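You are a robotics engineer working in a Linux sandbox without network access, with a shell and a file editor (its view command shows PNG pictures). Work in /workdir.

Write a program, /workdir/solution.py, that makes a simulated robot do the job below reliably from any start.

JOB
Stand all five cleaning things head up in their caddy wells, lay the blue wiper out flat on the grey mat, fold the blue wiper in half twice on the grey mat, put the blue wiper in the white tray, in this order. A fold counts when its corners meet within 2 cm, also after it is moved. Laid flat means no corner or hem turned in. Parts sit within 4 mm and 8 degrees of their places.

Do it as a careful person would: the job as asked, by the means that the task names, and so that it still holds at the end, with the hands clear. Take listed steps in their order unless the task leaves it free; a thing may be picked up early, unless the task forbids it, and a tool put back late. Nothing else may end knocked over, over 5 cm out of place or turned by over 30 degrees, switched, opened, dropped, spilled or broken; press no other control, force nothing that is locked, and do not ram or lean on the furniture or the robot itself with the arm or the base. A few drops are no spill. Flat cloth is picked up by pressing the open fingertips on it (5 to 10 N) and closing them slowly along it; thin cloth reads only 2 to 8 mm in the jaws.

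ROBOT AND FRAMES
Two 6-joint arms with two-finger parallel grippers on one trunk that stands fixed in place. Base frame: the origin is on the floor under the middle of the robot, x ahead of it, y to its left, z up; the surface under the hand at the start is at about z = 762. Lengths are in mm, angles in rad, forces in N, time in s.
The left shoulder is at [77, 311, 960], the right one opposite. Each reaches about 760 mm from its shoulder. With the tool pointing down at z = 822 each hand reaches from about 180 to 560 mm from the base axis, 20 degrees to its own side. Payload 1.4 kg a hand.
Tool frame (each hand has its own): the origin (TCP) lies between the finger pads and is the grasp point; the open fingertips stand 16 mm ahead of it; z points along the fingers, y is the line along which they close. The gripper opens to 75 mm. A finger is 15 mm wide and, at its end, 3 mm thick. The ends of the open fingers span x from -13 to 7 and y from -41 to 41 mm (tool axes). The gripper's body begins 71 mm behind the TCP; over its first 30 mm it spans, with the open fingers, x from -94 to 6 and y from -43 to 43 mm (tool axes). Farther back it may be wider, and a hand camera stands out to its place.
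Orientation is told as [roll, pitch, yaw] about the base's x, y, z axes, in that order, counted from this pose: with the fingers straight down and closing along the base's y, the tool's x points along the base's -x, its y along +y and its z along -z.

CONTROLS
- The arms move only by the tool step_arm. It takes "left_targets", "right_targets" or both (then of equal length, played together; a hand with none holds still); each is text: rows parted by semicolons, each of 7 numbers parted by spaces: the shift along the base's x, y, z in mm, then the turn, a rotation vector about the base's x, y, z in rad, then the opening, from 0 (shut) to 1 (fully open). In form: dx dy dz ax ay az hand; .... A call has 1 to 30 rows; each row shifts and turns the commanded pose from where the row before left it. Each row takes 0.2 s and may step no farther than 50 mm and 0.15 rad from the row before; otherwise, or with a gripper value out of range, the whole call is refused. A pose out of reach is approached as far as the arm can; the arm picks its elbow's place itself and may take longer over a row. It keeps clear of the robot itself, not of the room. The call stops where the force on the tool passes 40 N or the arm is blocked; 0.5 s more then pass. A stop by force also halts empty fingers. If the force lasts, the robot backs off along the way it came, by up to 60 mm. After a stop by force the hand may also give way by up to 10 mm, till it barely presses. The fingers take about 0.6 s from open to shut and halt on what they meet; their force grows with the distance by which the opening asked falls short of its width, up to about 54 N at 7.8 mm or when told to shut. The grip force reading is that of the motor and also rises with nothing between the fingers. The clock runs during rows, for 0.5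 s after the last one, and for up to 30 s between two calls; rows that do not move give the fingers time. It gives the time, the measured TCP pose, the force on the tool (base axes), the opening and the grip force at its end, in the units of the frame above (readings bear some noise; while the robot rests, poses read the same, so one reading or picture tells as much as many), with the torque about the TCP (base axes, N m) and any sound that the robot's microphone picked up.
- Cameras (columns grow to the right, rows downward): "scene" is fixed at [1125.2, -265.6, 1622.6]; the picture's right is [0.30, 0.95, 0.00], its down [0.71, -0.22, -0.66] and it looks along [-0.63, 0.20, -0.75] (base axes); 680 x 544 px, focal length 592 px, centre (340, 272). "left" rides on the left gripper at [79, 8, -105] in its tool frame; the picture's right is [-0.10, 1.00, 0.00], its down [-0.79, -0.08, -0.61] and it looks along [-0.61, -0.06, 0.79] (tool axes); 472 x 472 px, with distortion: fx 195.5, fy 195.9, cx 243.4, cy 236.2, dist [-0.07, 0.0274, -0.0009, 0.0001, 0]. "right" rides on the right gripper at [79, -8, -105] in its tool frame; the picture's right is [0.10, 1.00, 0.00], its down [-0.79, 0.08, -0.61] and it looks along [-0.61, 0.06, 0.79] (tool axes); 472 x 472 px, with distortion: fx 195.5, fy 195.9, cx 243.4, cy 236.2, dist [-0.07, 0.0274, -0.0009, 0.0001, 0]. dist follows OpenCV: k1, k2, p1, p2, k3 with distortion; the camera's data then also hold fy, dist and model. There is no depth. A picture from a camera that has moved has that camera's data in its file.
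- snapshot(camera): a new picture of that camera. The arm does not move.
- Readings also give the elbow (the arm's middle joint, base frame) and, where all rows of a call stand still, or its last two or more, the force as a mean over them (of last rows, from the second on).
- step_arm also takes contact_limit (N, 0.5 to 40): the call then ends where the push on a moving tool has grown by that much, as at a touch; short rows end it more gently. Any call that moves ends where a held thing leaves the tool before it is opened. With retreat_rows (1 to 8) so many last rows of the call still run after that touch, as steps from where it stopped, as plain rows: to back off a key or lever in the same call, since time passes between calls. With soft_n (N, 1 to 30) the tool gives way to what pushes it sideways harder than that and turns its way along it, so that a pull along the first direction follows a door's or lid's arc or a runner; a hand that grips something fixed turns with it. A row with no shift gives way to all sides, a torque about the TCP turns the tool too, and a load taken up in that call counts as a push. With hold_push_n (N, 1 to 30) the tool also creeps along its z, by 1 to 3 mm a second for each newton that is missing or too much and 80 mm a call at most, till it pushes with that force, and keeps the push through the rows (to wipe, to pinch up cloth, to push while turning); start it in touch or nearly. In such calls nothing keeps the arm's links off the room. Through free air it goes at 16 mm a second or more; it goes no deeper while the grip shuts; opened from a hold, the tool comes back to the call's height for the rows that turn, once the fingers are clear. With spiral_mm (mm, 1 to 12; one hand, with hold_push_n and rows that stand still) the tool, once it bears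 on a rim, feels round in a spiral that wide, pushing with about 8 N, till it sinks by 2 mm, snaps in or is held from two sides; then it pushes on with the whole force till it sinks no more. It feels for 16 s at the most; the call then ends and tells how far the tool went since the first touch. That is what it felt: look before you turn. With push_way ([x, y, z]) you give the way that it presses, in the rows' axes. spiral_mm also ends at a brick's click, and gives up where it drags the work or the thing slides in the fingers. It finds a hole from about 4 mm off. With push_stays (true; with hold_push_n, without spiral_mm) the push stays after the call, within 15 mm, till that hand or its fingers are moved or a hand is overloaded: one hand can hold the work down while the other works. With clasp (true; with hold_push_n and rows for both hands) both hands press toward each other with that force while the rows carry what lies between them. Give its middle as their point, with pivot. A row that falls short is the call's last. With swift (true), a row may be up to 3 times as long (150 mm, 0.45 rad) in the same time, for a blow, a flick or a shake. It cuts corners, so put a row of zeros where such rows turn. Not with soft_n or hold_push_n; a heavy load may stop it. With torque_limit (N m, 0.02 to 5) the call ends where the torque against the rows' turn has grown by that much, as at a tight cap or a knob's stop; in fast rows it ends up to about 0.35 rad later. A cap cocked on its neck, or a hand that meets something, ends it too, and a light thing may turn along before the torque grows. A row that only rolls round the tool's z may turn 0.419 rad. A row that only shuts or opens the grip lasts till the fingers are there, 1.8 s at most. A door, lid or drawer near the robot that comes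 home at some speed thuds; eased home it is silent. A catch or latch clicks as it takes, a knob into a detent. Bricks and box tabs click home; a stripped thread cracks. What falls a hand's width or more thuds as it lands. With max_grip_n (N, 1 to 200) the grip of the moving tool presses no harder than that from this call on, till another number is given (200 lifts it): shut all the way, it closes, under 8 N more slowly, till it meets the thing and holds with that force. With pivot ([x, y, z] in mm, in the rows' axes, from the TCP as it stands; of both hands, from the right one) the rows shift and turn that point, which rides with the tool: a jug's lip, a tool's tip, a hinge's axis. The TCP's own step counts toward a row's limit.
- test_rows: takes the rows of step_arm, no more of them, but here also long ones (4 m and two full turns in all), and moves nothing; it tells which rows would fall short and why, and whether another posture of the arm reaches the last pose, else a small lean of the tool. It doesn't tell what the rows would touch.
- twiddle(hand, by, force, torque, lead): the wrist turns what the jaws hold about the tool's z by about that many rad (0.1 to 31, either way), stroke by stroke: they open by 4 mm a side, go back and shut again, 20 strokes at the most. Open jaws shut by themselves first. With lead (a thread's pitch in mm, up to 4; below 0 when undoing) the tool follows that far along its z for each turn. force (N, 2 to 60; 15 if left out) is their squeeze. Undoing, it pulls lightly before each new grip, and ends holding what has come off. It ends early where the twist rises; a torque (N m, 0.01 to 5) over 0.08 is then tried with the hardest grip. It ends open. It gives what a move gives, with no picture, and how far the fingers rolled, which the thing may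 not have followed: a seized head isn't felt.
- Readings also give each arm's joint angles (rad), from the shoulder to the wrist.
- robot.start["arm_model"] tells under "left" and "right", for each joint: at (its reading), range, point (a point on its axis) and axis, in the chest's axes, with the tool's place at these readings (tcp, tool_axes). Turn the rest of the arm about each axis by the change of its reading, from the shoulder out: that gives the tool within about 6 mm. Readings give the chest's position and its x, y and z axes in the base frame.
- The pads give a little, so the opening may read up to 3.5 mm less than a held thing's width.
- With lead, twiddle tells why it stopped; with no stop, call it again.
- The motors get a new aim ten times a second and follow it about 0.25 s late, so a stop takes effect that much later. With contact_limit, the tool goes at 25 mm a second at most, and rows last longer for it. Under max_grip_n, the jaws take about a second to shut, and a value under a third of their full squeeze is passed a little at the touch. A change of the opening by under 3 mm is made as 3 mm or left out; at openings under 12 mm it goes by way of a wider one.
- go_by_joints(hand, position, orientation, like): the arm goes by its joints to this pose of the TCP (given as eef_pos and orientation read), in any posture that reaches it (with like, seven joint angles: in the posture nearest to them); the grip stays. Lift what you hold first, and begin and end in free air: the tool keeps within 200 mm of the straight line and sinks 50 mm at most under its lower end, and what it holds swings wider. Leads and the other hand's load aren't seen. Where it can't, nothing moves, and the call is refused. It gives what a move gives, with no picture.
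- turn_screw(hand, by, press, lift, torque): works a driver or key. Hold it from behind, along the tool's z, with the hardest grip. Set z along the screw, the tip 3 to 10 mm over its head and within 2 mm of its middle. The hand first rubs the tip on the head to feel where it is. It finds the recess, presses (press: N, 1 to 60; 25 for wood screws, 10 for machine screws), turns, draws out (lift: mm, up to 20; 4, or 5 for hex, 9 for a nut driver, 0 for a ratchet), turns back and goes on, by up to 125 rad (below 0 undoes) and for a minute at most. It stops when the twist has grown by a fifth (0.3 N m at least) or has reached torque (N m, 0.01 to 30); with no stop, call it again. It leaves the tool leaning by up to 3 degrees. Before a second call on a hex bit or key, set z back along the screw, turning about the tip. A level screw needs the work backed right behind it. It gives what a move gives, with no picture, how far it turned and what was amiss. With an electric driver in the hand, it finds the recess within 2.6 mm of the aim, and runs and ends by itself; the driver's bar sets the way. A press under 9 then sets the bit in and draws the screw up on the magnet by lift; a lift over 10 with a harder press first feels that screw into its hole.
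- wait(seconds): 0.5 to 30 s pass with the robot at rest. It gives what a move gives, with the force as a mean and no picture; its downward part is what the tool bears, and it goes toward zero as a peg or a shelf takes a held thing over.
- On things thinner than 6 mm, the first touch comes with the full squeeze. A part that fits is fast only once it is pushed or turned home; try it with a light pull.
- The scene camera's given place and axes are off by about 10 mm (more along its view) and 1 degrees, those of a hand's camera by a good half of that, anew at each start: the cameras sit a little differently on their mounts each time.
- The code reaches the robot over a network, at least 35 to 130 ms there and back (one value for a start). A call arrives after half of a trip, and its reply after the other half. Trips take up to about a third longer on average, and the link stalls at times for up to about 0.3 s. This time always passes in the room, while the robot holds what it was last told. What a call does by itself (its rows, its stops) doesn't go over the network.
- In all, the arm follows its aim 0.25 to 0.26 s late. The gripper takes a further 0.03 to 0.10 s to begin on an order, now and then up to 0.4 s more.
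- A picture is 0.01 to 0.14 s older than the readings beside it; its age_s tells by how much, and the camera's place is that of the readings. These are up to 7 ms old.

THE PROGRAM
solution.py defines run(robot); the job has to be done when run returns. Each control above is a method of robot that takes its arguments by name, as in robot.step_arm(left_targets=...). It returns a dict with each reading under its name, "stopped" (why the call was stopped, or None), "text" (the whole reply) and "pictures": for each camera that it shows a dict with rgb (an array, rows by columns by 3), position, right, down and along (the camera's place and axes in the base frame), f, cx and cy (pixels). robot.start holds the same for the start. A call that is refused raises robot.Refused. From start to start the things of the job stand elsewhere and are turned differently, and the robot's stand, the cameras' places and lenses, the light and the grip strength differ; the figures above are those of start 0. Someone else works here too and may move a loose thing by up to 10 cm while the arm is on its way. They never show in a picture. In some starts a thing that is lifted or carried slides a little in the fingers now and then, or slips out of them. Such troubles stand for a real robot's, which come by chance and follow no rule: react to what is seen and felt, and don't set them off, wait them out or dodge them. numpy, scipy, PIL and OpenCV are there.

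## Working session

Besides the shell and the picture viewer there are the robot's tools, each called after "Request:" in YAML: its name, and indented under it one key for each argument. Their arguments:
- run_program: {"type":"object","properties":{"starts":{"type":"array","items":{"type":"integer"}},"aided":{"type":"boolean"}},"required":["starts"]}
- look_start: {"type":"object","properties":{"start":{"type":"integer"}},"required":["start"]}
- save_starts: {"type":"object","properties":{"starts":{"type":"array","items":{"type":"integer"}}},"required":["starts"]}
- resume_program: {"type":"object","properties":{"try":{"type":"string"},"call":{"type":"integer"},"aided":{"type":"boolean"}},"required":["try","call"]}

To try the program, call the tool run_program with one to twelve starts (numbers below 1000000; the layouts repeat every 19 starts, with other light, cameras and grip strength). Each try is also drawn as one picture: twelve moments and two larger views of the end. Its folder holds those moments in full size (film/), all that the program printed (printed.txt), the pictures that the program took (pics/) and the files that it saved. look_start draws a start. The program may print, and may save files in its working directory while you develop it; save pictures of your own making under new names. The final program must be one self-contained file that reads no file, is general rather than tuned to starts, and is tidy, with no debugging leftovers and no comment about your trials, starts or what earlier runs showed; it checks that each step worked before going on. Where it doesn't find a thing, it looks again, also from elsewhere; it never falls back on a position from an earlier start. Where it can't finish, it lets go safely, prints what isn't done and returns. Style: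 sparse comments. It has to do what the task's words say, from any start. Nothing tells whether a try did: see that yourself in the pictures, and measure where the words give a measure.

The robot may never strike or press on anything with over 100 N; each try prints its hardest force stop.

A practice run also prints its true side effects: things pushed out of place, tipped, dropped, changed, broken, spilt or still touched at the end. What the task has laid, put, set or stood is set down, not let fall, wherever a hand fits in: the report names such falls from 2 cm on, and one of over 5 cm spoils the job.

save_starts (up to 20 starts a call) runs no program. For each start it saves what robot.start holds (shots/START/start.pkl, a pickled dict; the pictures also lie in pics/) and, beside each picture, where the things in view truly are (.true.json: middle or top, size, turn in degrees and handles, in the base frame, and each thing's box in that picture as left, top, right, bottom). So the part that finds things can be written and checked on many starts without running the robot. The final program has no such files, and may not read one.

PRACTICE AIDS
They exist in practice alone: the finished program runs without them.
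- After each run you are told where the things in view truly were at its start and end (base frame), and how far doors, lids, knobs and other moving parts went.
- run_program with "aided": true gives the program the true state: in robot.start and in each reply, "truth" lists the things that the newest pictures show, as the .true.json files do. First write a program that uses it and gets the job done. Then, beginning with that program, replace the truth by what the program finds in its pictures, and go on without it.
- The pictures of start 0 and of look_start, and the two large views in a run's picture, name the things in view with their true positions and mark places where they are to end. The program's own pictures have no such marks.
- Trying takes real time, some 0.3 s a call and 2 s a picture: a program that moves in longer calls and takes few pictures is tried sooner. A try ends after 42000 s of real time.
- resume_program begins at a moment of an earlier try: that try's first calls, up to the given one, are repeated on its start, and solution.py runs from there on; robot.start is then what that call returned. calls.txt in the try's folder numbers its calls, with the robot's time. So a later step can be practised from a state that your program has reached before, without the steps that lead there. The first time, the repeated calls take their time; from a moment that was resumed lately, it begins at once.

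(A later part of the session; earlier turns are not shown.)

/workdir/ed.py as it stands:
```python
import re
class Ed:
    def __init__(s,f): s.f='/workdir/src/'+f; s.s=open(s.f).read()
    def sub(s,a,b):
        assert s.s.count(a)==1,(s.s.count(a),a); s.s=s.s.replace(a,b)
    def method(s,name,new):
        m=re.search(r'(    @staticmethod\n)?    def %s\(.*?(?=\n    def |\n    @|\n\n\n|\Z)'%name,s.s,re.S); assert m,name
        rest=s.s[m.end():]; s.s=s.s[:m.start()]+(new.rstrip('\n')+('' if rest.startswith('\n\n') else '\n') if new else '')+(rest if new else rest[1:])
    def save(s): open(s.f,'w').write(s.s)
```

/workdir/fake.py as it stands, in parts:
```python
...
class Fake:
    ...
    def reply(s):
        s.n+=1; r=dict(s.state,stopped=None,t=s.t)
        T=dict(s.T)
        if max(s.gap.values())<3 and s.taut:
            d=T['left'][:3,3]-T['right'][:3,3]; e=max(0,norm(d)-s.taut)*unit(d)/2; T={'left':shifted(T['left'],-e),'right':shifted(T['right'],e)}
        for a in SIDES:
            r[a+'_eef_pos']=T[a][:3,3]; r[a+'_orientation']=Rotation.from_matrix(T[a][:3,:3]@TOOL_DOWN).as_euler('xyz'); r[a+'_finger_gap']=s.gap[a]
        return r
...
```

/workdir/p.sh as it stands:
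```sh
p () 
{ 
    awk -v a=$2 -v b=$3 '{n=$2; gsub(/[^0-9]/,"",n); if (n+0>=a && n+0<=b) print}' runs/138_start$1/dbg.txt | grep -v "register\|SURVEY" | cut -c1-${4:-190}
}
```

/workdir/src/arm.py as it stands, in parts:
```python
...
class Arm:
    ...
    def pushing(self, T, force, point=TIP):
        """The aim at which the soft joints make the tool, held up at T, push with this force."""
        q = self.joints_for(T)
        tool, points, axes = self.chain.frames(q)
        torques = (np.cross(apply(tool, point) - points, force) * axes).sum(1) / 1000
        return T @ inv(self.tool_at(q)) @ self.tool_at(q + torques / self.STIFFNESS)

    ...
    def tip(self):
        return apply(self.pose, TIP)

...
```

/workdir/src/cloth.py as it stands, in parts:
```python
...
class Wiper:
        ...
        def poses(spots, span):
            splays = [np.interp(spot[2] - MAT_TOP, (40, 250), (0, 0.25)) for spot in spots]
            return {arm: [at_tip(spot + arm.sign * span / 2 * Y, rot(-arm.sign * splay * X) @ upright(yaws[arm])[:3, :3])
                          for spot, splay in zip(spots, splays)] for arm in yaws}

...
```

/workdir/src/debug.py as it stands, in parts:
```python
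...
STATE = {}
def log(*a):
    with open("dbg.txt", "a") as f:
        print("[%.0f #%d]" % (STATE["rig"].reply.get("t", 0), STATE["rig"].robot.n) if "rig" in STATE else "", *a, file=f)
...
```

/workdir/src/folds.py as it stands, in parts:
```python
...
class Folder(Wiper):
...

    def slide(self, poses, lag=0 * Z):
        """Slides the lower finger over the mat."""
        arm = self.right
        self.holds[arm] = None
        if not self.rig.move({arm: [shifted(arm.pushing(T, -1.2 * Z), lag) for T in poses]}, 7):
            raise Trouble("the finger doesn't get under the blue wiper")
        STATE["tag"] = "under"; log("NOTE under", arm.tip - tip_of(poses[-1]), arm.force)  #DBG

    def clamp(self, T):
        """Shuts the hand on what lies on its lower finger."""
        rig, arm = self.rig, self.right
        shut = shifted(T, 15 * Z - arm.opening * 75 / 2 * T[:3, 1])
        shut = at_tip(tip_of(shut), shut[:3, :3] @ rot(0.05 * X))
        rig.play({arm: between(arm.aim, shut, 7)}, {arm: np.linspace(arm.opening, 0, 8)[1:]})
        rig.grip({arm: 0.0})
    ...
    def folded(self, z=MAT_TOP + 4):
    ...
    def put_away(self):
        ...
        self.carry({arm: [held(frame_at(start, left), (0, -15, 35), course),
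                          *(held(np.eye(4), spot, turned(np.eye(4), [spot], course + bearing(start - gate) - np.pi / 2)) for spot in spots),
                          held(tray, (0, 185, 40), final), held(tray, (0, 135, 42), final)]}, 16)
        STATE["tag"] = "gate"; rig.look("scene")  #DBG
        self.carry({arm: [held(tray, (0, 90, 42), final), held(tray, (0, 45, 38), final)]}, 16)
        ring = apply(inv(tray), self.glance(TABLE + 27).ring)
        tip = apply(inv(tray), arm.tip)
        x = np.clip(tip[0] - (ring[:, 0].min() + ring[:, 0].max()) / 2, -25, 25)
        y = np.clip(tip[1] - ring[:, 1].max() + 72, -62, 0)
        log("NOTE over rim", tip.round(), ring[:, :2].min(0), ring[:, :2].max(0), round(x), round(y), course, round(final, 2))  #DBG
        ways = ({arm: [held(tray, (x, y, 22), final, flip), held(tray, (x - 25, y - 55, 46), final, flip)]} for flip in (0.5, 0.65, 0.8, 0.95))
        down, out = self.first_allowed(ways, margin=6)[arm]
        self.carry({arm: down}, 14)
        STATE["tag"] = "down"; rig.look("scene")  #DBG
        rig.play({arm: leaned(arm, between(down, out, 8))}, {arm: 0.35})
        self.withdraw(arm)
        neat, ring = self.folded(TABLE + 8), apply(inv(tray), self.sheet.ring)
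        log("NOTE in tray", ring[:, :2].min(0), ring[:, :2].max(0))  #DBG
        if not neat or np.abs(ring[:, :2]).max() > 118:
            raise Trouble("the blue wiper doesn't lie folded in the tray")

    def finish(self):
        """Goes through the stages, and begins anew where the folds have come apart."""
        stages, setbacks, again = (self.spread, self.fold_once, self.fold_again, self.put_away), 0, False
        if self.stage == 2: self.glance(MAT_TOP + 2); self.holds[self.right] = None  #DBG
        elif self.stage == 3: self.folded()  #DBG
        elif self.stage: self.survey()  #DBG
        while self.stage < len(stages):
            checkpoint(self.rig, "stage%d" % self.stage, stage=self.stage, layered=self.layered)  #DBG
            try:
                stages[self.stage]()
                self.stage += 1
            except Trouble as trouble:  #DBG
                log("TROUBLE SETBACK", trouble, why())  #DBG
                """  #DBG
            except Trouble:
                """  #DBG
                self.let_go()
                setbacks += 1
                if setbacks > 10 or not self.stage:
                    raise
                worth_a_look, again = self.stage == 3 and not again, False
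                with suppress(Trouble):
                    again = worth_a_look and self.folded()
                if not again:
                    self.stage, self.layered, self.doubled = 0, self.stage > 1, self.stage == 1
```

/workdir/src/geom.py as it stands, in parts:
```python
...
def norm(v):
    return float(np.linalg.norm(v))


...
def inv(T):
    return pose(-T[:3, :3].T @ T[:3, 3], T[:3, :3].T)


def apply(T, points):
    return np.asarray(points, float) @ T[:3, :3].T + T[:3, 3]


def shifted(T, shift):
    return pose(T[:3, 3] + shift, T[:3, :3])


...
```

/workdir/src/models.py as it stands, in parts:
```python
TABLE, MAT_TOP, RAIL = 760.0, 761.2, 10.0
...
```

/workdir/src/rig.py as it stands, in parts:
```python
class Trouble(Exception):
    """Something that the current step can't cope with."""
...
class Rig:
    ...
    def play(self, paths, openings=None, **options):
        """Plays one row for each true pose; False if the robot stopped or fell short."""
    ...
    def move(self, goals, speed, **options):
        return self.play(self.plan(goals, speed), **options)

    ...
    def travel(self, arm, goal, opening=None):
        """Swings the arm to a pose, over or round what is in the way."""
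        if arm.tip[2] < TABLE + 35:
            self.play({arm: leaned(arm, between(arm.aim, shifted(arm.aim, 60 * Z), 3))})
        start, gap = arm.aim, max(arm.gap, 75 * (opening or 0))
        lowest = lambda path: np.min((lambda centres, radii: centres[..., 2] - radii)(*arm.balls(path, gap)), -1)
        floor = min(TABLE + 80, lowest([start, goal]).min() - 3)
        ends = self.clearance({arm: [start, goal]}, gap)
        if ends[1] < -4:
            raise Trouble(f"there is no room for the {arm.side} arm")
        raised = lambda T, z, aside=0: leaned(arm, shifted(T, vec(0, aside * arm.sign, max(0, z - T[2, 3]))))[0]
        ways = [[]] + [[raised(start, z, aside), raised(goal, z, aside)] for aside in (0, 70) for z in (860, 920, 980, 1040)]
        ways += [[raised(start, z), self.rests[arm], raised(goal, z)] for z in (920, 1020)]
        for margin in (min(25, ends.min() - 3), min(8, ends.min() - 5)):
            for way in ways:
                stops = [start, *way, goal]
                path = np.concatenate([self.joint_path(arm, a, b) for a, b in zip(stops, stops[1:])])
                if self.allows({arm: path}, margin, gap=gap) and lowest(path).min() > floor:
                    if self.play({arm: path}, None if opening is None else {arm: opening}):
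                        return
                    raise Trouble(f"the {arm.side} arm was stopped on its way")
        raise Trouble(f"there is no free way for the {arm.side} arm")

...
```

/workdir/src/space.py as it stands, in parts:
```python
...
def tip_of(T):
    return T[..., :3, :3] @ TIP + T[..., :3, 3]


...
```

```bash
cd /workdir && cat > /tmp/e.py <<'E'
from ed import Ed
e=Ed('folds.py')
e.method('slide','''    def slide(self, poses, lag=0 * Z):
        """Feels for the mat with the lower finger and slides it along there."""
        rig, arm = self.rig, self.right
        self.holds[arm] = None
        for _ in range(4):
            rig.move({arm: shifted(arm.pushing(poses[0], -1.2 * Z), lag)}, 7)
            sunk = MAT_TOP + 3 + lag[2] - arm.tip[2]
            if sunk < 1.5:
                break
            lag = lag - min(sunk, 6) * Z
        if not rig.move({arm: [shifted(arm.pushing(T, -1.2 * Z), lag) for T in poses[1:]]}, 7):
            raise Trouble("the finger doesn't get under the blue wiper")
        STATE["tag"] = "under"; log("NOTE under", arm.tip - tip_of(poses[-1]), arm.force, lag)  #DBG
''')
e.sub('y = np.clip(tip[1] - ring[:, 1].max() + 72, -62, 0)','y = np.clip(tip[1] - ring[:, 1].max() + max(72, np.ptp(ring[:, 1]) / 2), -62, 0)')
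e.sub('''        neat, ring = self.folded(TABLE + 8), apply(inv(tray), self.sheet.ring)
        log("NOTE in tray", ring[:, :2].min(0), ring[:, :2].max(0))  #DBG
        if not neat or np.abs(ring[:, :2]).max() > 118:
            raise Trouble("the blue wiper doesn't lie folded in the tray")
''','''        if not (self.folded(TABLE + 8) and self.in_tray()):
            raise Trouble("the blue wiper doesn't lie folded in the tray")

    def in_tray(self):
        ring = apply(inv(self.rig.solids["tray"].pose), self.sheet.ring)[:, :2]
        log("NOTE in tray", ring.min(0), ring.max(0))  #DBG
        return np.abs(ring).max() < 118
''')
e.sub('''                if not again:
                    self.stage, self.layered, self.doubled = 0, self.stage > 1, self.stage == 1
''','''                if not again:
                    self.stage, self.layered, self.doubled = 0, self.stage > 1, self.stage == 1
                elif self.in_tray():
                    self.stage += 1
''')
e.save()
e=Ed('rig.py')
e.sub('''                    if self.play({arm: path}, None if opening is None else {arm: opening}):
                        return
''','''                    finished = self.play({arm: path}, None if opening is None else {arm: opening})
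                    if finished or not self.reply["stopped"] and norm(arm.tip - tip_of(goal)) < 20:
                        return
''')
e.save()
E
PYTHONPATH=. python3 /tmp/e.py; source p.sh; p 168 60 110 150 | head -40; echo ...; p 168 215 300 170 | head -40; echo ...;  p 168 400 494 150 | head -50
```

```text
[90 #63] caddy cad s0.94 f394 u1.00 [ 0.7 -0.3  0.3] tilt 0/0 None
[90 #63] locate dis s0.63 f120 u0.66 [0.7 0.6 0.9] tilt 0/0 
[90 #63] locate tub s0.79 f230 u0.95 [0.8 0.1 1.1] tilt 0/0 
[90 #63] locate pen s0.81 f125 u0.87 [ 0.3 -0.4  0.9] tilt 90/90 
[90 #63] locate bru s0.62 f110 u0.89 [0.1 0.7 1. ] tilt 90/90 
[90 #63] locate bot s0.71 f162 u0.86 [ 0.8 -0.1  0.8] tilt 0/0 
[90 #63] MOVE gel bottle True cost 1.2 lean 0.9 h46 up 1
[106 #65] confirm bot s0.81 f95 u0.79 [ 1.8 -2.2  2. ] tilt 0/0 0.79 94/117
[107 #67] confirm bot s0.82 f199 u0.85 [ 1.7 -2.   1.8] tilt 1/0 0.81 105/127
[112 #71] at [ 0.4  0.3 -0.3] [-0.4 -0.4  0.6]
[114 #72] gap -0.8000000000000007
[120 #75] sight0 bot s0.59 f50 u0.00 [1.3 2.5 2.7] tilt 2/2 [-0.3  1.1 -2.8] due 85
[120 #75] caddy cad s0.97 f113 u1.00 [-0.2  2.1  1.8] tilt 0/0 [-0.8  2.3  1.5]
[121 #77] sight0 bot s0.61 f53 u0.00 [ 2.3 -0.3 -0.8] tilt 1/2 [ 0.1  0.2 -0.2] due 86
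[121 #77] caddy cad s0.94 f132 u1.00 [ 1.2  0.4 -1.7] tilt 0/0 [ 1.3 -1.6 -3.4]
[130 #81] rim [ 0.9  2.1 -0.5] way [-1.   0.2  0. ] -0.0 ease 8.0 angle 0.24
[135 #82] in [ -6.6  -0.2 -16.1] [-1.9 -0.1  1.9]
[138 #83] WIGGLE 4.954127802923267
[141 #84] home [-1.6 -1.7 -0.5] [0.3 0.3 3.6]
[146 #87] MOVE board brush True cost 3.2 lean 1.3 h86 up 1
[155 #89] confirm bru s0.64 f56 u0.78 [-0.7 -0.9  0.2] tilt 90/90 0.78 56/87
[156 #91] confirm bru s0.63 f135 u0.81 [-0.7 -0.9 -0.3] tilt 89/90 0.78 76/129
[161 #95] at [-1.1  0.9 -1. ] [ 0.6 -0.1 -0.1]
[163 #96] gap -0.5
[170 #99] sight0 bru s0.61 f63 u0.00 [-1.1  3.2  2.3] tilt 1/1 [ 0.8 -1.3 -0.3] due 103
[170 #99] caddy cad s0.31 f29 u1.00 [111.8 411.7  -0.5] tilt 0/0 [110.6 411.2   1.1]
[170 #99] TROUBLE the caddy isn't where it was seen l reach 0.22 1/26 j3 beam 203 room 21 gel bottle apart 433
[180 #104] sight0 bru s0.95 f102 u0.00 [-4.2 -1.6 -0.6] tilt 91/91 [ 0.8  0.  -0.5] due 108
[181 #106] sight0 bru s0.92 f100 u0.00 [-2.7  0.9 -0.8] tilt 90/90 [ 0.   0.  -0.1] due 108
...
[349 #218] stood [-0.2 -0.4 -0. ]
[349 #218] home [-0.5 -0.8 -0.3] [-2.1  2.3  2. ]
[364 #230] caddy cad s0.90 f233 u1.00 [ 1.1  0.7 -0.3] tilt 0/0 [0.9 0.7 0.5]
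[364 #230] locate dis s0.66 f113 u0.64 [1.5 0.7 1.4] tilt 0/0 
[364 #230] locate tub s0.74 f58 u0.77 [ 2.5 -0.2  1. ] tilt 0/0 
[364 #230] locate pen s0.66 f38 u0.70 [ 0.5  0.  -1.1] tilt 0/0 
[364 #230] locate bru s0.91 f162 u0.95 [ 1.4  1.9 -0.7] tilt 90/90 
[364 #230] locate bot s0.58 f40 u0.64 [ 2.3 -0.1  0.6] tilt 0/0 
[364 #230] MOVE board brush True cost 2.8 lean 1.3 h66 up 1
[368 #232] TROUBLE the board brush isn't where it was seen l reach 0.15 9/10 j3 beam 244 room 129 board brush apart 376
[379 #243] caddy cad s0.90 f240 u1.00 [0.7 0.2 0.1] tilt 0/0 [-0.5 -0.5  0.4]
[379 #243] locate dis s0.63 f108 u0.62 [0.  0.5 2.8] tilt 0/0 
[379 #243] locate tub s0.77 f61 u0.78 [ 1.5 -0.9  2. ] tilt 0/0 
[379 #243] locate pen s0.66 f36 u0.67 [ 0.7 -0.6 -1. ] tilt 0/0 
[379 #243] locate bru s0.75 f135 u0.95 [ 1.8  2.6 -0.2] tilt 90/90 
[379 #243] locate bot s0.59 f38 u0.66 [ 1.8 -0.4  1. ] tilt 0/0 
[379 #243] MOVE board brush True cost 3.3 lean 1.4 h86 up 1
[383 #245] TROUBLE the board brush isn't where it was seen l reach 0.13 8/9 j3 beam 245 room 129 board brush apart 382
[394 #256] caddy cad s0.91 f212 u1.00 [0.9 0.2 0. ] tilt 0/0 [ 0.2 -0.  -0.1]
[394 #256] locate dis s0.66 f110 u0.61 [0.4 0.4 2.6] tilt 0/0 
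[394 #256] locate tub s0.77 f59 u0.78 [ 1.4 -0.9  2. ] tilt 0/0 
[394 #256] locate pen s0.73 f39 u0.68 [ 0.4 -0.3 -1.5] tilt 0/0 
[394 #256] locate bru s0.73 f131 u0.95 [ 1.2  2.3 -1.1] tilt 90/90 
[394 #256] locate bot s0.56 f35 u0.65 [ 2.2 -0.5  1. ] tilt 0/0 
[394 #256] MOVE board brush True cost 3.7 lean 1.2 h56 up 1
[398 #258] TROUBLE the board brush isn't where it was seen l reach 0.15 9/10 j3 beam 244 room 130 board brush apart 382
[410 #269] caddy cad s0.92 f229 u1.00 [0.6 0.5 0.2] tilt 0/0 [-0.4  0.3  0.2]
[410 #269] locate dis s0.64 f109 u0.62 [0.  0.7 3. ] tilt 0/0 
[410 #269] locate tub s0.76 f59 u0.77 [ 1.7 -0.4  1.9] tilt 0/0 
[410 #269] locate pen s0.69 f39 u0.74 [ 0.6 -0.1 -1.6] tilt 0/0 
[410 #269] locate bru s0.84 f149 u0.95 [ 1.   2.5 -1.2] tilt 90/90 
[410 #269] locate bot s0.61 f40 u0.66 [ 2.2 -0.1  0.9] tilt 0/0 
[410 #269] MOVE board brush False cost 4.0 lean 1.3 h48 up 0
[417 #271] confirm bru s0.38 f27 u0.79 [-7.9  5.2  4.9] tilt 90/90 0.79 27/70
[419 #273] TROUBLE the board brush isn't where it was seen l reach 0.17 9/10 j3 beam 244 room 122 board brush apart 359
[430 #284] caddy cad s0.89 f222 u1.00 [ 0.6 -0.7  0.4] tilt 0/0 [ 0.  -1.2  0.2]
[430 #284] locate dis s0.65 f110 u0.57 [ 0.1 -0.4  3. ] tilt 0/0 
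[430 #284] locate tub s0.75 f60 u0.78 [ 1.7 -1.6  2.4] tilt 0/0 
[430 #284] locate pen s0.68 f37 u0.68 [ 0.4 -0.7 -1.6] tilt 0/0 
[430 #284] locate bru s0.52 f94 u0.93 [-2.3  3.   1.9] tilt 91/90 
...
[600 #405] caddy cad s0.90 f226 u1.00 [ 1.3 -0.   0.4] tilt 0/0 [ 0.1 -0.3  0.1]
[600 #405] locate dis s0.65 f106 u0.61 [0.6 0.2 3. ] tilt 0/0 
[600 #405] locate tub s0.80 f61 u0.76 [ 2.2 -0.6  1.9] tilt 0/0 
[600 #405] locate pen s0.66 f37 u0.69 [-0.6  1.6 -1.4] tilt 0/0 
[600 #405] locate bru s0.80 f141 u0.96 [-0.7  0.7 -0.6] tilt 90/90 
[600 #405] locate bot s0.57 f37 u0.65 [ 2.6 -0.5  1.2] tilt 0/0 
[600 #405] MOVE board brush False cost 4.7 lean 1.0 h86 up -0
[610 #407] confirm bru s0.69 f51 u0.90 [-3.   0.7 -0.3] tilt 90/90 0.90 51/74
[612 #409] confirm bru s0.68 f130 u0.95 [-3.8  0.4 -0.9] tilt 90/90 0.90 82/117
[617 #413] at [-0.3  0.4  2.5] [-1.  -0.8  2.3]
[618 #414] gap -0.5
[621 #417] sight0 bru s0.96 f99 u0.00 [-4.5 -0.7 -0.4] tilt 90/90 [0.6 0.6 0.4] due 104
[628 #423] stood [ 0.1  0.2 -0. ]
[628 #423] home [0.1 0.3 1.1] [-1.8  1.7  3.9]
[642 #435] caddy cad s0.90 f217 u1.00 [1.1 0.1 0.1] tilt 0/0 [-0.2  0.2 -0.3]
[642 #435] locate dis s0.62 f102 u0.61 [0.8 0.6 2.9] tilt 0/0 
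[642 #435] locate tub s0.77 f53 u0.76 [ 2.  -0.5  1.6] tilt 0/0 
[642 #435] locate pen s0.69 f39 u0.70 [ 0.4  0.3 -1.7] tilt 1/0 
[642 #435] locate bru s0.88 f152 u0.96 [-0.3  0.1 -0.8] tilt 90/90 
[642 #435] locate bot s0.53 f35 u0.66 [ 2.7 -0.3  1.1] tilt 0/0 
[642 #435] MOVE board brush False cost 4.9 lean 1.0 h86 up -0
[654 #437] confirm bru s0.67 f50 u0.90 [-4.  -1.6 -1.2] tilt 90/90 0.90 50/74
[656 #439] confirm bru s0.66 f131 u0.94 [-4.8 -1.   0.7] tilt 89/90 0.90 82/122
[660 #443] at [ 0.7 -0.2  0.7] [ 0.6 -1.3  0.2]
[662 #444] gap -0.5
[663 #445] stopped stopped in row 6 (left hand): the held thing left the tool; the commanded pose is now the measured one []
[664 #446] TROUBLE the board brush has slipped out of the fingers l reach 0.41 0/1 j5 beam 126 room 126 alcohol dispenser apart 248
[679 #460] caddy cad s0.89 f233 u1.00 [ 0.6  0.4 -0.1] tilt 0/0 [-0.5  0.3 -0.2]
[679 #460] locate dis s0.63 f111 u0.61 [0.2 0.6 2.5] tilt 0/0 
[679 #460] locate tub s0.76 f60 u0.78 [ 1.8 -0.2  1.6] tilt 1/0 
[679 #460] locate pen s0.67 f37 u0.70 [ 0.3  0.1 -1.9] tilt 1/0 
[679 #460] locate bru s0.89 f157 u0.96 [ 0.1  0.6 -1.1] tilt 90/90 
[679 #460] locate bot s0.59 f38 u0.65 [ 1.7 -0.2  0.6] tilt 0/0 
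[679 #460] MOVE board brush True cost 5.8 lean 1.2 h56 up 1
[690 #462] confirm bru s0.69 f52 u0.90 [-3.3 -0.3 -0.6] tilt 90/90 0.90 52/75
[692 #464] confirm bru s0.62 f120 u0.95 [-4.4 -0.7 -0.9] tilt 90/90 0.90 72/119
[697 #468] at [-1.   0.4  1.9] [-2.1  1.5  2.7]
[698 #469] gap -0.8999999999999986
[709 #474] NOTE slid [ 6. -0.  5.] [0. 0. 0.]
[709 #474] sight0 bru s0.52 f37 u0.00 [-4.   4.2  6.1] tilt 2/1 [ 0.1 -0.1  0.3] due 71
[709 #474] caddy cad s0.82 f49 u1.00 [-3.2  4.8  4.5] tilt 0/0 [-3.7  4.4  4.5]
[710 #476] sight0 bru s0.52 f37 u0.00 [-2.9  5.9  6.9] tilt 0/1 [-0.  -0.   0.3] due 71
[710 #476] caddy cad s0.95 f170 u1.00 [-1.6  5.7  4.8] tilt 1/0 [1.8 1.  0.4]
[717 #480] rim [-1.  -0.4  0.2] way [ 0.1 -1.   0. ] -0.7 ease 6.5 angle 0.24
[722 #481] in [ -2.1  -2.1 -19.8] [-2.5  2.3  0. ]
[724 #482] home [-0.7 -4.8 -3.8] [-0.8 -0.1  2.3]
[741 #494] caddy cad s0.87 f206 u1.00 [1.4 0.1 0.7] tilt 1/0 [ 1.9 -5.5 -4.1]
[741 #494] locate dis s0.66 f118 u0.65 [0.4 0.4 2.5] tilt 1/0 
[741 #494] locate tub s0.80 f59 u0.78 [1.7 0.6 2. ] tilt 2/0 
[741 #494] locate pen s0.65 f35 u0.63 [ 0.4  0.3 -1.2] tilt 1/0 
```

```bash
cd /workdir && sed -n 1,135p src/stow.py
```

```text
def upright_of(T):
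    """The pose of a round thing with its spin taken out."""
    axis = T[:3, 2]
    across = unit(np.cross(Y, axis) if axis[2] > 0.7 else np.cross(Z, axis))
    return pose(T[:3, 3], np.c_[across, np.cross(axis, across), axis])


class Stower:
    """Finds the cleaning things and stands them in their wells with the left hand."""

    LOOKS = ((330, 480, 990, -0.9, 0.1), (300, 300, 1000, 0, 0), (330, 150, 990, 0.9, 0.1), (490, 360, 970, 0.2, 0.4))
    MORE_LOOKS = ((420, 560, 960, 0.3, 0.3), (590, 300, 950, 0, 0.7), (480, 80, 960, 0.3, 0.4), (300, 60, 980, -0.6, 0.1))

    def __init__(self, rig):
        self.rig, self.arm, self.solids = rig, rig.left, rig.solids
        self.held = self.taken = None

    def others(self, name):
        return [body for other, body in self.solids.items() if other not in (name, "rest", "tray")]

    def locate_caddy(self, views, *more):
        """Finds the caddy, or corrects its pose and that of the things in it."""
        old, others = self.solids.get("caddy"), self.others("caddy") + list(more)
        body = old and refitted(views, old, others, 0.6)
        if not old or body.share < 0.6:
            left = FIELD[..., 1] > self.rig.mat.pose[1, 3] - 100
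            boxes = likely_boxes(views, "slate", CADDY_HALF, TABLE + CADDY_TOP, np.arange(36) * np.pi / 36, left)
            boxes = [T for box in boxes for T in spun(box, FLIPS) if not old or T[:3, 0] @ old.pose[:3, 0] > 0]
            body = fitted(views, CADDY, boxes + [body.pose] if old else boxes, others, (10, 7, 4, 2, 2))
        compare(self.rig, "caddy", "caddy", body, body and old and (body.pose - old.pose)[:3, 3])  #DBG
        if not body or body.share < 0.4 or body.found < 30:
            return False
        for name in filter(self.seated, SHAPES):
            self.solids[name].pose = body.pose @ inv(old.pose) @ self.solids[name].pose
        self.solids["caddy"] = body
        return True

    def locate(self, views, name):
        """Looks for a thing where it was last seen, and else all over these pictures."""
        shape, others, old = SHAPES[name], self.others(name), self.solids.pop(name, None)
        known = refitted(views, old or Body(shape, seat(self.solids["caddy"], name)), others, 0.4)
        bodies = [known] * int(known.share > 0.22 and known.support > 0.22)
        stowed = bodies and norm(known.pose[:3, 3] - seat(self.solids["caddy"], name)[:3, 3]) < 6
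        if min(known.share, known.support) < (0.3 if stowed else 0.5):
            body = fitted(views, shape, likely_poses(views, name), others)
            bodies += [body] * bool(body and body.share > 0.38 and body.support > 0.35 and body.found > 35)
        compare(self.rig, "locate", name, max(bodies, key=merit) if bodies else known, "" if bodies else "LOST")  #DBG
        if bodies:
            self.note(name, max(bodies, key=merit))
        return bool(bodies)

    def note(self, name, body):
        if body.shape.round:
            body.pose = upright_of(body.pose)
        self.solids[name] = body
        if name == "board brush" and abs(body.pose[2, 2]) < 0.1 and abs(body.pose[2, 3] - TABLE - RAIL - 5) < 4:
            rest = pose(level(apply(body.pose, 56 * Z)) + TABLE * Z, rot(bearing(np.cross(Z, body.pose[:3, 2])) * Z))
            self.solids.setdefault("rest", Body(REST, rest @ pose(-19 * X)))

    def survey(self):
        rig, arm, views = self.rig, self.arm, []
        STATE["tag"] = "find"  #DBG
        for looks in (self.LOOKS, self.MORE_LOOKS):
            for x, y, z, yaw, lean in looks:
                rig.travel(arm, leaned(arm, tool_pose((x, y, z), yaw, lean, yaw))[0], 1.0)
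                views.append(rig.learn(arm) if len(arm.sightings) < 12 else rig.look(arm.side))
            views.append(rig.look("scene"))
            if self.locate_caddy(views) and all([self.locate(views, name) for name in SHAPES]):
                return
        if "caddy" not in self.solids:
            raise Trouble("the caddy isn't in sight")

    def seated(self, name):
        if name not in self.solids:
            return False
        off = inv(seat(self.solids["caddy"], name)) @ self.solids[name].pose
        return norm(off[:2, 3] + 45 * off[:2, 2]) < 5 and abs(off[2, 3]) < 5 and off[2, 2] > 0.98

    def confirm(self, views, name, surveyed):
        """Corrects a thing's pose by these pictures, which tell little about how far off a standing thing is."""
        body = refitted(views, self.solids[name], self.others(name), 0.5)
        newest = fitted(views[-1:], body.shape, [body.pose], self.others(name), (3, 2))
        if body.share < 0.3 or newest.found < 0.2 * newest.due - 3 or min(body.support, newest.support) < 0.2:
            raise Trouble(f"the {name} isn't where it was seen")
        change, sight = (body.pose - surveyed)[:3, 3], unit(body.pose[:3, 3] - views[-1].eye)
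        if surveyed[2, 2] > 0.7 and norm(change) < 12:
            body.pose = shifted(body.pose, (np.clip(change @ sight, -2.5, 2.5) - change @ sight) * sight)
        compare(self.rig, "confirm", name, body, "%.2f %.0f/%.0f" % (newest.support, newest.found, newest.due))  #DBG
        self.note(name, body)

    def descend(self, goal, heights, point=TIP):
        """Comes down in steps, each aimed beyond its goal by what the arm trailed in the one before; gives the last lag."""
        arm = self.arm
        lag = lambda: np.clip(apply(arm.aim, point) - apply(arm.pose, point), -12, 12)
        for height in heights:
            step = shifted(goal, height * Z)
            if not self.rig.move({arm: shifted(step, lag())}, 5) and norm(apply(arm.pose, point) - apply(step, point)) > 7:
                raise Trouble("the left hand was stopped")
        return lag()

    def take(self, move):
        rig, arm, name, shape = self.rig, self.arm, move.name, SHAPES[move.name]
        goal = lambda: self.solids[name].pose @ move.spin @ move.grasp
        surveyed = self.solids[name].pose
        width, top = width_in(shape, move.grasp), apply(surveyed, shape.length * Z)[2]
        centres, radii = arm.balls(goal())
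        near = max(top + 18 - tip_of(goal())[2], 40)
        STATE["tag"] = "hover"  #DBG
        high = TABLE + 140 - (centres[:-12, 2] - radii[:-12]).min()
        rig.travel(arm, leaned(arm, shifted(goal(), max(high, near + 20) * Z))[0], min(1.0, (width + WIDER) / 75))
        views = [rig.look(arm.side)]
        self.confirm(views, name, surveyed)
        rig.move({arm: leaned(arm, shifted(goal(), near * Z), margin=0.03)}, 20)
        views.append(rig.look(arm.side))
        self.confirm(views, name, surveyed)
        if not rig.allows({arm: [goal(), shifted(goal(), 20 * Z)]}, -3, skip=[name, "rest"]):
            raise Trouble(f"there is no room to take the {name}")
        self.descend(goal(), (near - 12, 14, 5, 0))
        log("at", arm.tip - tip_of(goal()), arm.force)  #DBG
        rig.grip({arm: 0.0}, 3, max_grip_n=SQUEEZE[name])
        log("gap", arm.gap - width)  #DBG
        if abs(arm.gap - width + 1.5) > 4.5:
            raise Trouble(f"the fingers missed the {name}")
        # The jaws centre the thing and set it square to them.
        off = twist_between(np.eye(4), inv(arm.pose) @ goal()) * vec(1, 0, 1, 0, 1, 0)
        self.hold(self.solids.pop(name).shape, nudged(np.eye(4), off) @ inv(move.grasp))
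        self.taken = arm.pose
        self.rise(70)

    def hold(self, shape, held):
        balls = filling(shape)
        self.held, self.arm.load = held, np.c_[apply(held, balls[:, :3]), balls[:, 3]]

    def check_hold(self, move):
        if self.arm.gap < 3:
```

```bash
cd /workdir && sed -n '135,$p' src/stow.py; source p.sh; p 168 96 494 120 | grep "MOVE\|TROUBLE\|caddy cad s0.[0-6]" | sed 's/ l reach.*//' | cut -c1-80 | tr '\n' ';'; W=2000 python3 cv.py 4 380 138_168:99-99 138_168:232-232 138_168:271-273
```

```text
        if self.arm.gap < 3:
            raise Trouble(f"the {move.name} has slipped out of the fingers")

    def in_hand(self, view, name):
        """Two fits of the held thing: where it was, and where it is if it fits much better slid down or swung round."""
        arm = self.arm

        def fit(slide, shift, turn, reaches):
            T, lever = arm.pose @ self.held @ pose(-slide * Z), np.kron(np.eye(2), arm.pose[:3, :3])
            lever[:3, 3:] = np.cross(arm.pose[:3, :3].T, T[:3, 3] - arm.tip).T
            body = Body(SHAPES[name], T, lever @ spread_of((shift, 0.7, shift), (0.7, turn, 0.7)) @ lever.T)
            align([view], [body], reaches, self.others(name))
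            return body

        near = fit(0, 1.2, 1.5, (5, 3, 2, 2))
        if near.share > 0.72:
            return near, near
        far = max((fit(slide, 5, 12, (24, 16, 10, 6, 3, 2)[first:]) for slide in range(0, 50, 9) for first in (0, 3)), key=lambda body: body.found)
        return near, far if far.share > 0.36 and far.found > 1.25 * near.found + 3 else near

    def sight(self, move):
        """Measures in one picture how the thing sits in the hand and where its well is."""
        view, foot = self.rig.look(self.arm.side), lambda thing: apply(inv(self.arm.pose), thing.pose[:3, 3])
        near, thing = self.in_hand(view, move.name)
        if norm(foot(thing) - foot(near)) > 8:
            # What lies behind the thing can pass for its foot, so a slide has to show from higher up as well.
            slid = foot(thing)
            self.rise(20)
            view = self.rig.look(self.arm.side)
            near, thing = self.in_hand(view, move.name)
            log("NOTE slid", (slid - foot(near)).round(), (foot(thing) - foot(near)).round())  #DBG
            thing = thing if norm(foot(thing) - slid) < 9 else near
        compare(self.rig, "sight0", move.name, thing, apply(inv(self.arm.pose), thing.pose[:3, 3]) - self.held[:3, 3], "due %.0f" % thing.due)  #DBG
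        if thing.found < 0.15 * thing.due - 3:
            raise Trouble(f"the {move.name} doesn't sit in the hand as it should")
        self.taken = None
        self.hold(thing.shape, inv(self.arm.pose) @ thing.pose)
        if move.home and not self.locate_caddy([view], thing):
            raise Trouble("the caddy isn't where it was seen")

    def goal(self, move):
        return self.solids["caddy"].pose @ move.place @ inv(self.held)

    def bring(self, move):
        """Brings the thing over its place; gives the move, planned anew if the thing or the caddy has shifted too far."""
        rig, arm = self.rig, self.arm
        # At first there is room for a thing that has slid down on the way.
        for height in (48, 25, 25, 25, 25)[int(norm(level(self.goal(move)[:3, 3] - arm.pose[:3, 3])) < 20):]:
            before = self.goal(move)
            STATE["tag"] = "sight"  #DBG
            rig.travel(arm, leaned(arm, shifted(before, (DEPTH + height) * Z), margin=0.04)[0])
            self.check_hold(move)
            self.sight(move)
            if not rig.allows({arm: [self.goal(move), shifted(self.goal(move), (DEPTH + 15) * Z)]}, -2, skip=["caddy"]):
                move = self.replan(move.name, move.home)
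            elif height == 25 and norm(twist_between(before, self.goal(move)) * vec(1, 1, 1, 100, 100, 100)) < 5:
                return move
        raise Trouble(f"the hand can't bring the {move.name} to its place")

    def replan(self, name, home):
        stands = SHAPES[name].length < 100
        for targets in [None] if home else [free_places(self.rig, name, standing) for standing in (stands, not stands)]:
            move = Ways(self.rig, name, np.eye(4)[None], targets, grasp=inv(self.held)).best()
            if np.isfinite(move.cost):
                return move
        raise Trouble(f"the hand can't bring the {name} to its place")

    def enter(self, move, attempt):
        """Dips one edge of the foot into the well, draws it against the wall and rights the thing, pressing lightly."""
        rig, arm, shape, foot = self.rig, self.arm, SHAPES[move.name], self.held[:3, 3]
        mouth = shifted(self.goal(move) @ self.held, DEPTH * Z + 1.8 * np.sqrt(attempt) * heading(2.4 * attempt))
        radius = norm(shape.sections[0][2])
        angle = 0.8 / np.sqrt(radius)

        def tilted(way, part, ahead, up, force=np.zeros(3)):
            return arm.pushing(nudged(mouth, np.r_[ahead * way + up * Z, part * angle * np.cross(Z, way)]) @ inv(self.held), force, foot)

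        def ease(way):
            path = np.array([tilted(way, 1, -3, 15), tilted(way, 1, 0, -1, 1.5 * way - 2 * Z)])
            space = min(arm.chain.margin(arm.joints_for(path)).min() * 80, rig.clearance({arm: path}, skip=["caddy"]).min(), 6)
            return space - abs(abs(way @ path[0, :3, 1]) - attempt % 3 / 2) + 2 * min(arm.joints_for(path[0])[2], 1)

        way = max((heading(bearing(mouth[:3, 0]) + k * np.pi / 4) for k in range(1, 9, 1 if shape.round else 2)), key=ease)
        while angle > 0.1 and ease(way) < 2:
            angle *= 0.8
        lag = self.descend(tilted(way, 1, -3, radius * angle), (14, 8, 5, 3), foot)
        log("rim", apply(arm.pose, foot) - apply(tilted(way, 1, -3, radius * angle + 3), foot), "way", way, "%.1f ease %.1f angle %.2f" % (way @ arm.pose[:3, 1], ease(way), angle))  #DBG
        stops = [tilted(way, 1, -3, 0, -Z), tilted(way, 1, 0, -1, 1.5 * way - 2 * Z), tilted(way, 0.3, 0, -2, way - 3 * Z), tilted(way, 0, 0, -3, -2.5 * Z)]
        rig.move({arm: [shifted(T, lag) for T in stops]}, 6)
        log("in", apply(arm.pose, foot) - mouth[:3, 3], arm.force)  #DBG
        return apply(arm.pose, foot)[2] < mouth[2, 3] - 6

    def set_down(self, move):
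        rig, arm = self.rig, self.arm
        for attempt in range(9):
            move = self.bring(move)
            goal, foot = self.goal(move), self.held[:3, 3]
            short = lambda: apply(arm.pose, foot)[2] - apply(goal, foot)[2]
            if not move.home:
                self.descend(goal, (DEPTH, 16), foot)
                place = nudged(goal @ self.held, twist_between(arm.pose, arm.aim) * vec(0, 0, 0, 1, 1, 0))
                self.descend(place @ inv(self.held), (8, 3, -1, -3), foot)
                log("stood", np.degrees(twist_between(arm.pose, goal)[3:]))  #DBG
            elif self.enter(move, attempt):
                goal = shifted(goal, level(apply(arm.pose, foot) - apply(goal, foot)) / 2)
                rig.move({arm: [goal, arm.pushing(shifted(goal, -3 * Z), -2 * Z, foot)]}, 6)
                if short() > 3:
                    log("WIGGLE", short())  #DBG
                    rocked = [nudged(goal, np.r_[-3 * Z + 4 * heading(k * np.pi / 2) * (k < 6), 0, 0, 0]) for k in range(7)]
                    rig.move({arm: [arm.pushing(T, -4 * Z, foot) for T in rocked]}, 6)
            log("home", apply(arm.pose, foot) - apply(self.goal(move), foot), arm.force)  #DBG
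            self.check_hold(move)
            if short() < min(12 + 6 * attempt, 23) or not move.home:
                return self.release(move, self.goal(move) @ self.held)
            # A foot that meets the caddy too soon has slid down, or is farther from the camera than it seemed.
            early, sight = short() - DEPTH, foot - arm.mount[:3, 3]
            if early > 7:
                self.hold(SHAPES[move.name], self.held @ pose(-early * Z))
            elif early > 2:
                self.hold(SHAPES[move.name], shifted(self.held, -0.7 * early * sight / (arm.pose[2, :3] @ sight)))
            self.rise(max(25 - early, 25))
        raise Trouble(f"the {move.name} doesn't go into its well")

    def release(self, move, place):
        rig, arm, shape = self.rig, self.arm, SHAPES[move.name]
        rig.move({arm: arm.pose}, 6)
        rig.grip({arm: min(1.0, (max(arm.gap, width_in(shape, move.grasp)) + 8) / 75)}, max_grip_n=200)
        self.note(move.name, Body(shape, place))
        self.held, arm.load = None, np.zeros((0, 4))
        self.rise(max(apply(place, shape.length * Z)[2] + 20 - arm.tip[2], 40))

    def rise(self, height):
        start = self.arm.pose
        self.rig.play({self.arm: leaned(self.arm, between(start, shifted(start, height * Z), 6), margin=0.03)})

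    def let_go(self, move):
        """Sets the thing down on the mat, or where it was taken if its hold is unknown, and draws the hand clear."""
        rig, arm = self.rig, self.arm
        if self.held is not None and arm.gap > 3:
            self.rise(35)
            with suppress(Trouble):
                return self.set_down(self.replan(move.name, False))
        if self.held is not None and arm.gap > 3:
            log("LAST RESORT", why())  #DBG
            low = np.min(apply(arm.pose, arm.load[:, :3])[:, 2] - arm.load[:, 3]) - MAT_TOP
            goals = [shifted(arm.pose, level(T[:3, 3] - arm.tip) - low * Z) for T in free_places(rig, move.name, True)[::24]]
            goals = [goal for goal in goals if rig.allows({arm: [goal, shifted(goal, 60 * Z)]})]
            for goal in goals[:1] if self.taken is None else [self.taken]:
                with suppress(Trouble):
                    rig.travel(arm, shifted(goal, 60 * Z))
                    rig.move({arm: goal}, 5, contact_limit=12)
        if self.held is not None:
            self.release(move, arm.pose @ self.held)
        elif arm.opening < 0.1:
            self.release(move, self.solids[move.name].pose)

    def stow_all(self):
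        """Gives the names of the things that aren't in their wells at the end."""
        failed, idle, unseated = [], 0, lambda: [name for name in SHAPES if not self.seated(name)]
        for left in range(18, -1, -1):
            self.survey()
            checkpoint(self.rig, "found")  #DBG
            if not unseated() or not left or idle == 2:
                break
            idle += 1
            while names := [name for name in unseated() if name in self.solids]:
                move = plan_moves(self.rig, names, failed)[0]
                log("MOVE", move.name, move.home, "cost %.1f lean %.1f h%.0f" % (move.cost, np.arctan2(-move.grasp[2, 0], -move.grasp[2, 2]), tip_of(move.grasp)[2]), 'up %.0f' % move.place[2, 2])  #DBG
                if np.isinf(move.cost):
                    break
                idle = 0
                try:
                    self.take(move)
                    self.set_down(move)
                except Trouble:
                    log("TROUBLE", sys.exception(), why()); STATE["tag"] = "trouble"; self.rig.look("left"); self.rig.look("scene")  #DBG
                    failed.append(move)
                    self.let_go(move)
                    break
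                checkpoint(self.rig, "stowed")  #DBG
                if not move.home:
                    break
        return unseated()
[170 #99] caddy cad s0.31 f29 u1.00 [111.8 411.7  -0.5] tilt 0/0 [110.6 411.2   ;[170 #99] TROUBLE the caddy isn't where it was seen;[203 #124] MOVE flux pen True cost 1.0 lean 1.1 h42 up 1;[246 #147] MOVE swab tube True cost 0.5 lean 0.8 h44 up 1;[282 #170] MOVE alcohol dispenser True cost 0.3 lean 0.5 h37 up 1;[314 #193] MOVE board brush True cost 2.6 lean 1.3 h76 up 1;[334 #205] TROUBLE the caddy isn't where it was seen;[364 #230] MOVE board brush True cost 2.8 lean 1.3 h66 up 1;[368 #232] TROUBLE the board brush isn't where it was seen;[379 #243] MOVE board brush True cost 3.3 lean 1.4 h86 up 1;[383 #245] TROUBLE the board brush isn't where it was seen;[394 #256] MOVE board brush True cost 3.7 lean 1.2 h56 up 1;[398 #258] TROUBLE the board brush isn't where it was seen;[410 #269] MOVE board brush False cost 4.0 lean 1.3 h48 up 0;[419 #273] TROUBLE the board brush isn't where it was seen;[430 #284] MOVE board brush True cost 4.0 lean 1.4 h86 up 1;[436 #288] TROUBLE the board brush isn't where it was seen;[447 #299] MOVE board brush True cost 4.4 lean 1.3 h76 up 1;[456 #303] TROUBLE the board brush isn't where it was seen;[467 #314] MOVE board brush True cost 4.7 lean 1.3 h66 up 1;[475 #316] TROUBLE the board brush isn't where it was seen;[486 #327] MOVE board brush True cost 5.2 lean 1.3 h86 up 1;[496 #331] TROUBLE the board brush isn't where it was seen;[507 #342] MOVE board brush False cost 5.5 lean 1.0 h86 up -0;[557 #375] MOVE board brush False cost 5.0 lean 1.0 h86 up -0;[600 #405] MOVE board brush False cost 4.7 lean 1.0 h86 up -0;[642 #435] MOVE board brush False cost 4.9 lean 1.0 h86 up -0;[664 #446] TROUBLE the board brush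 has slipped out of the fingers;[679 #460] MOVE board brush True cost 5.8 lean 1.2 h56 up 1;
```

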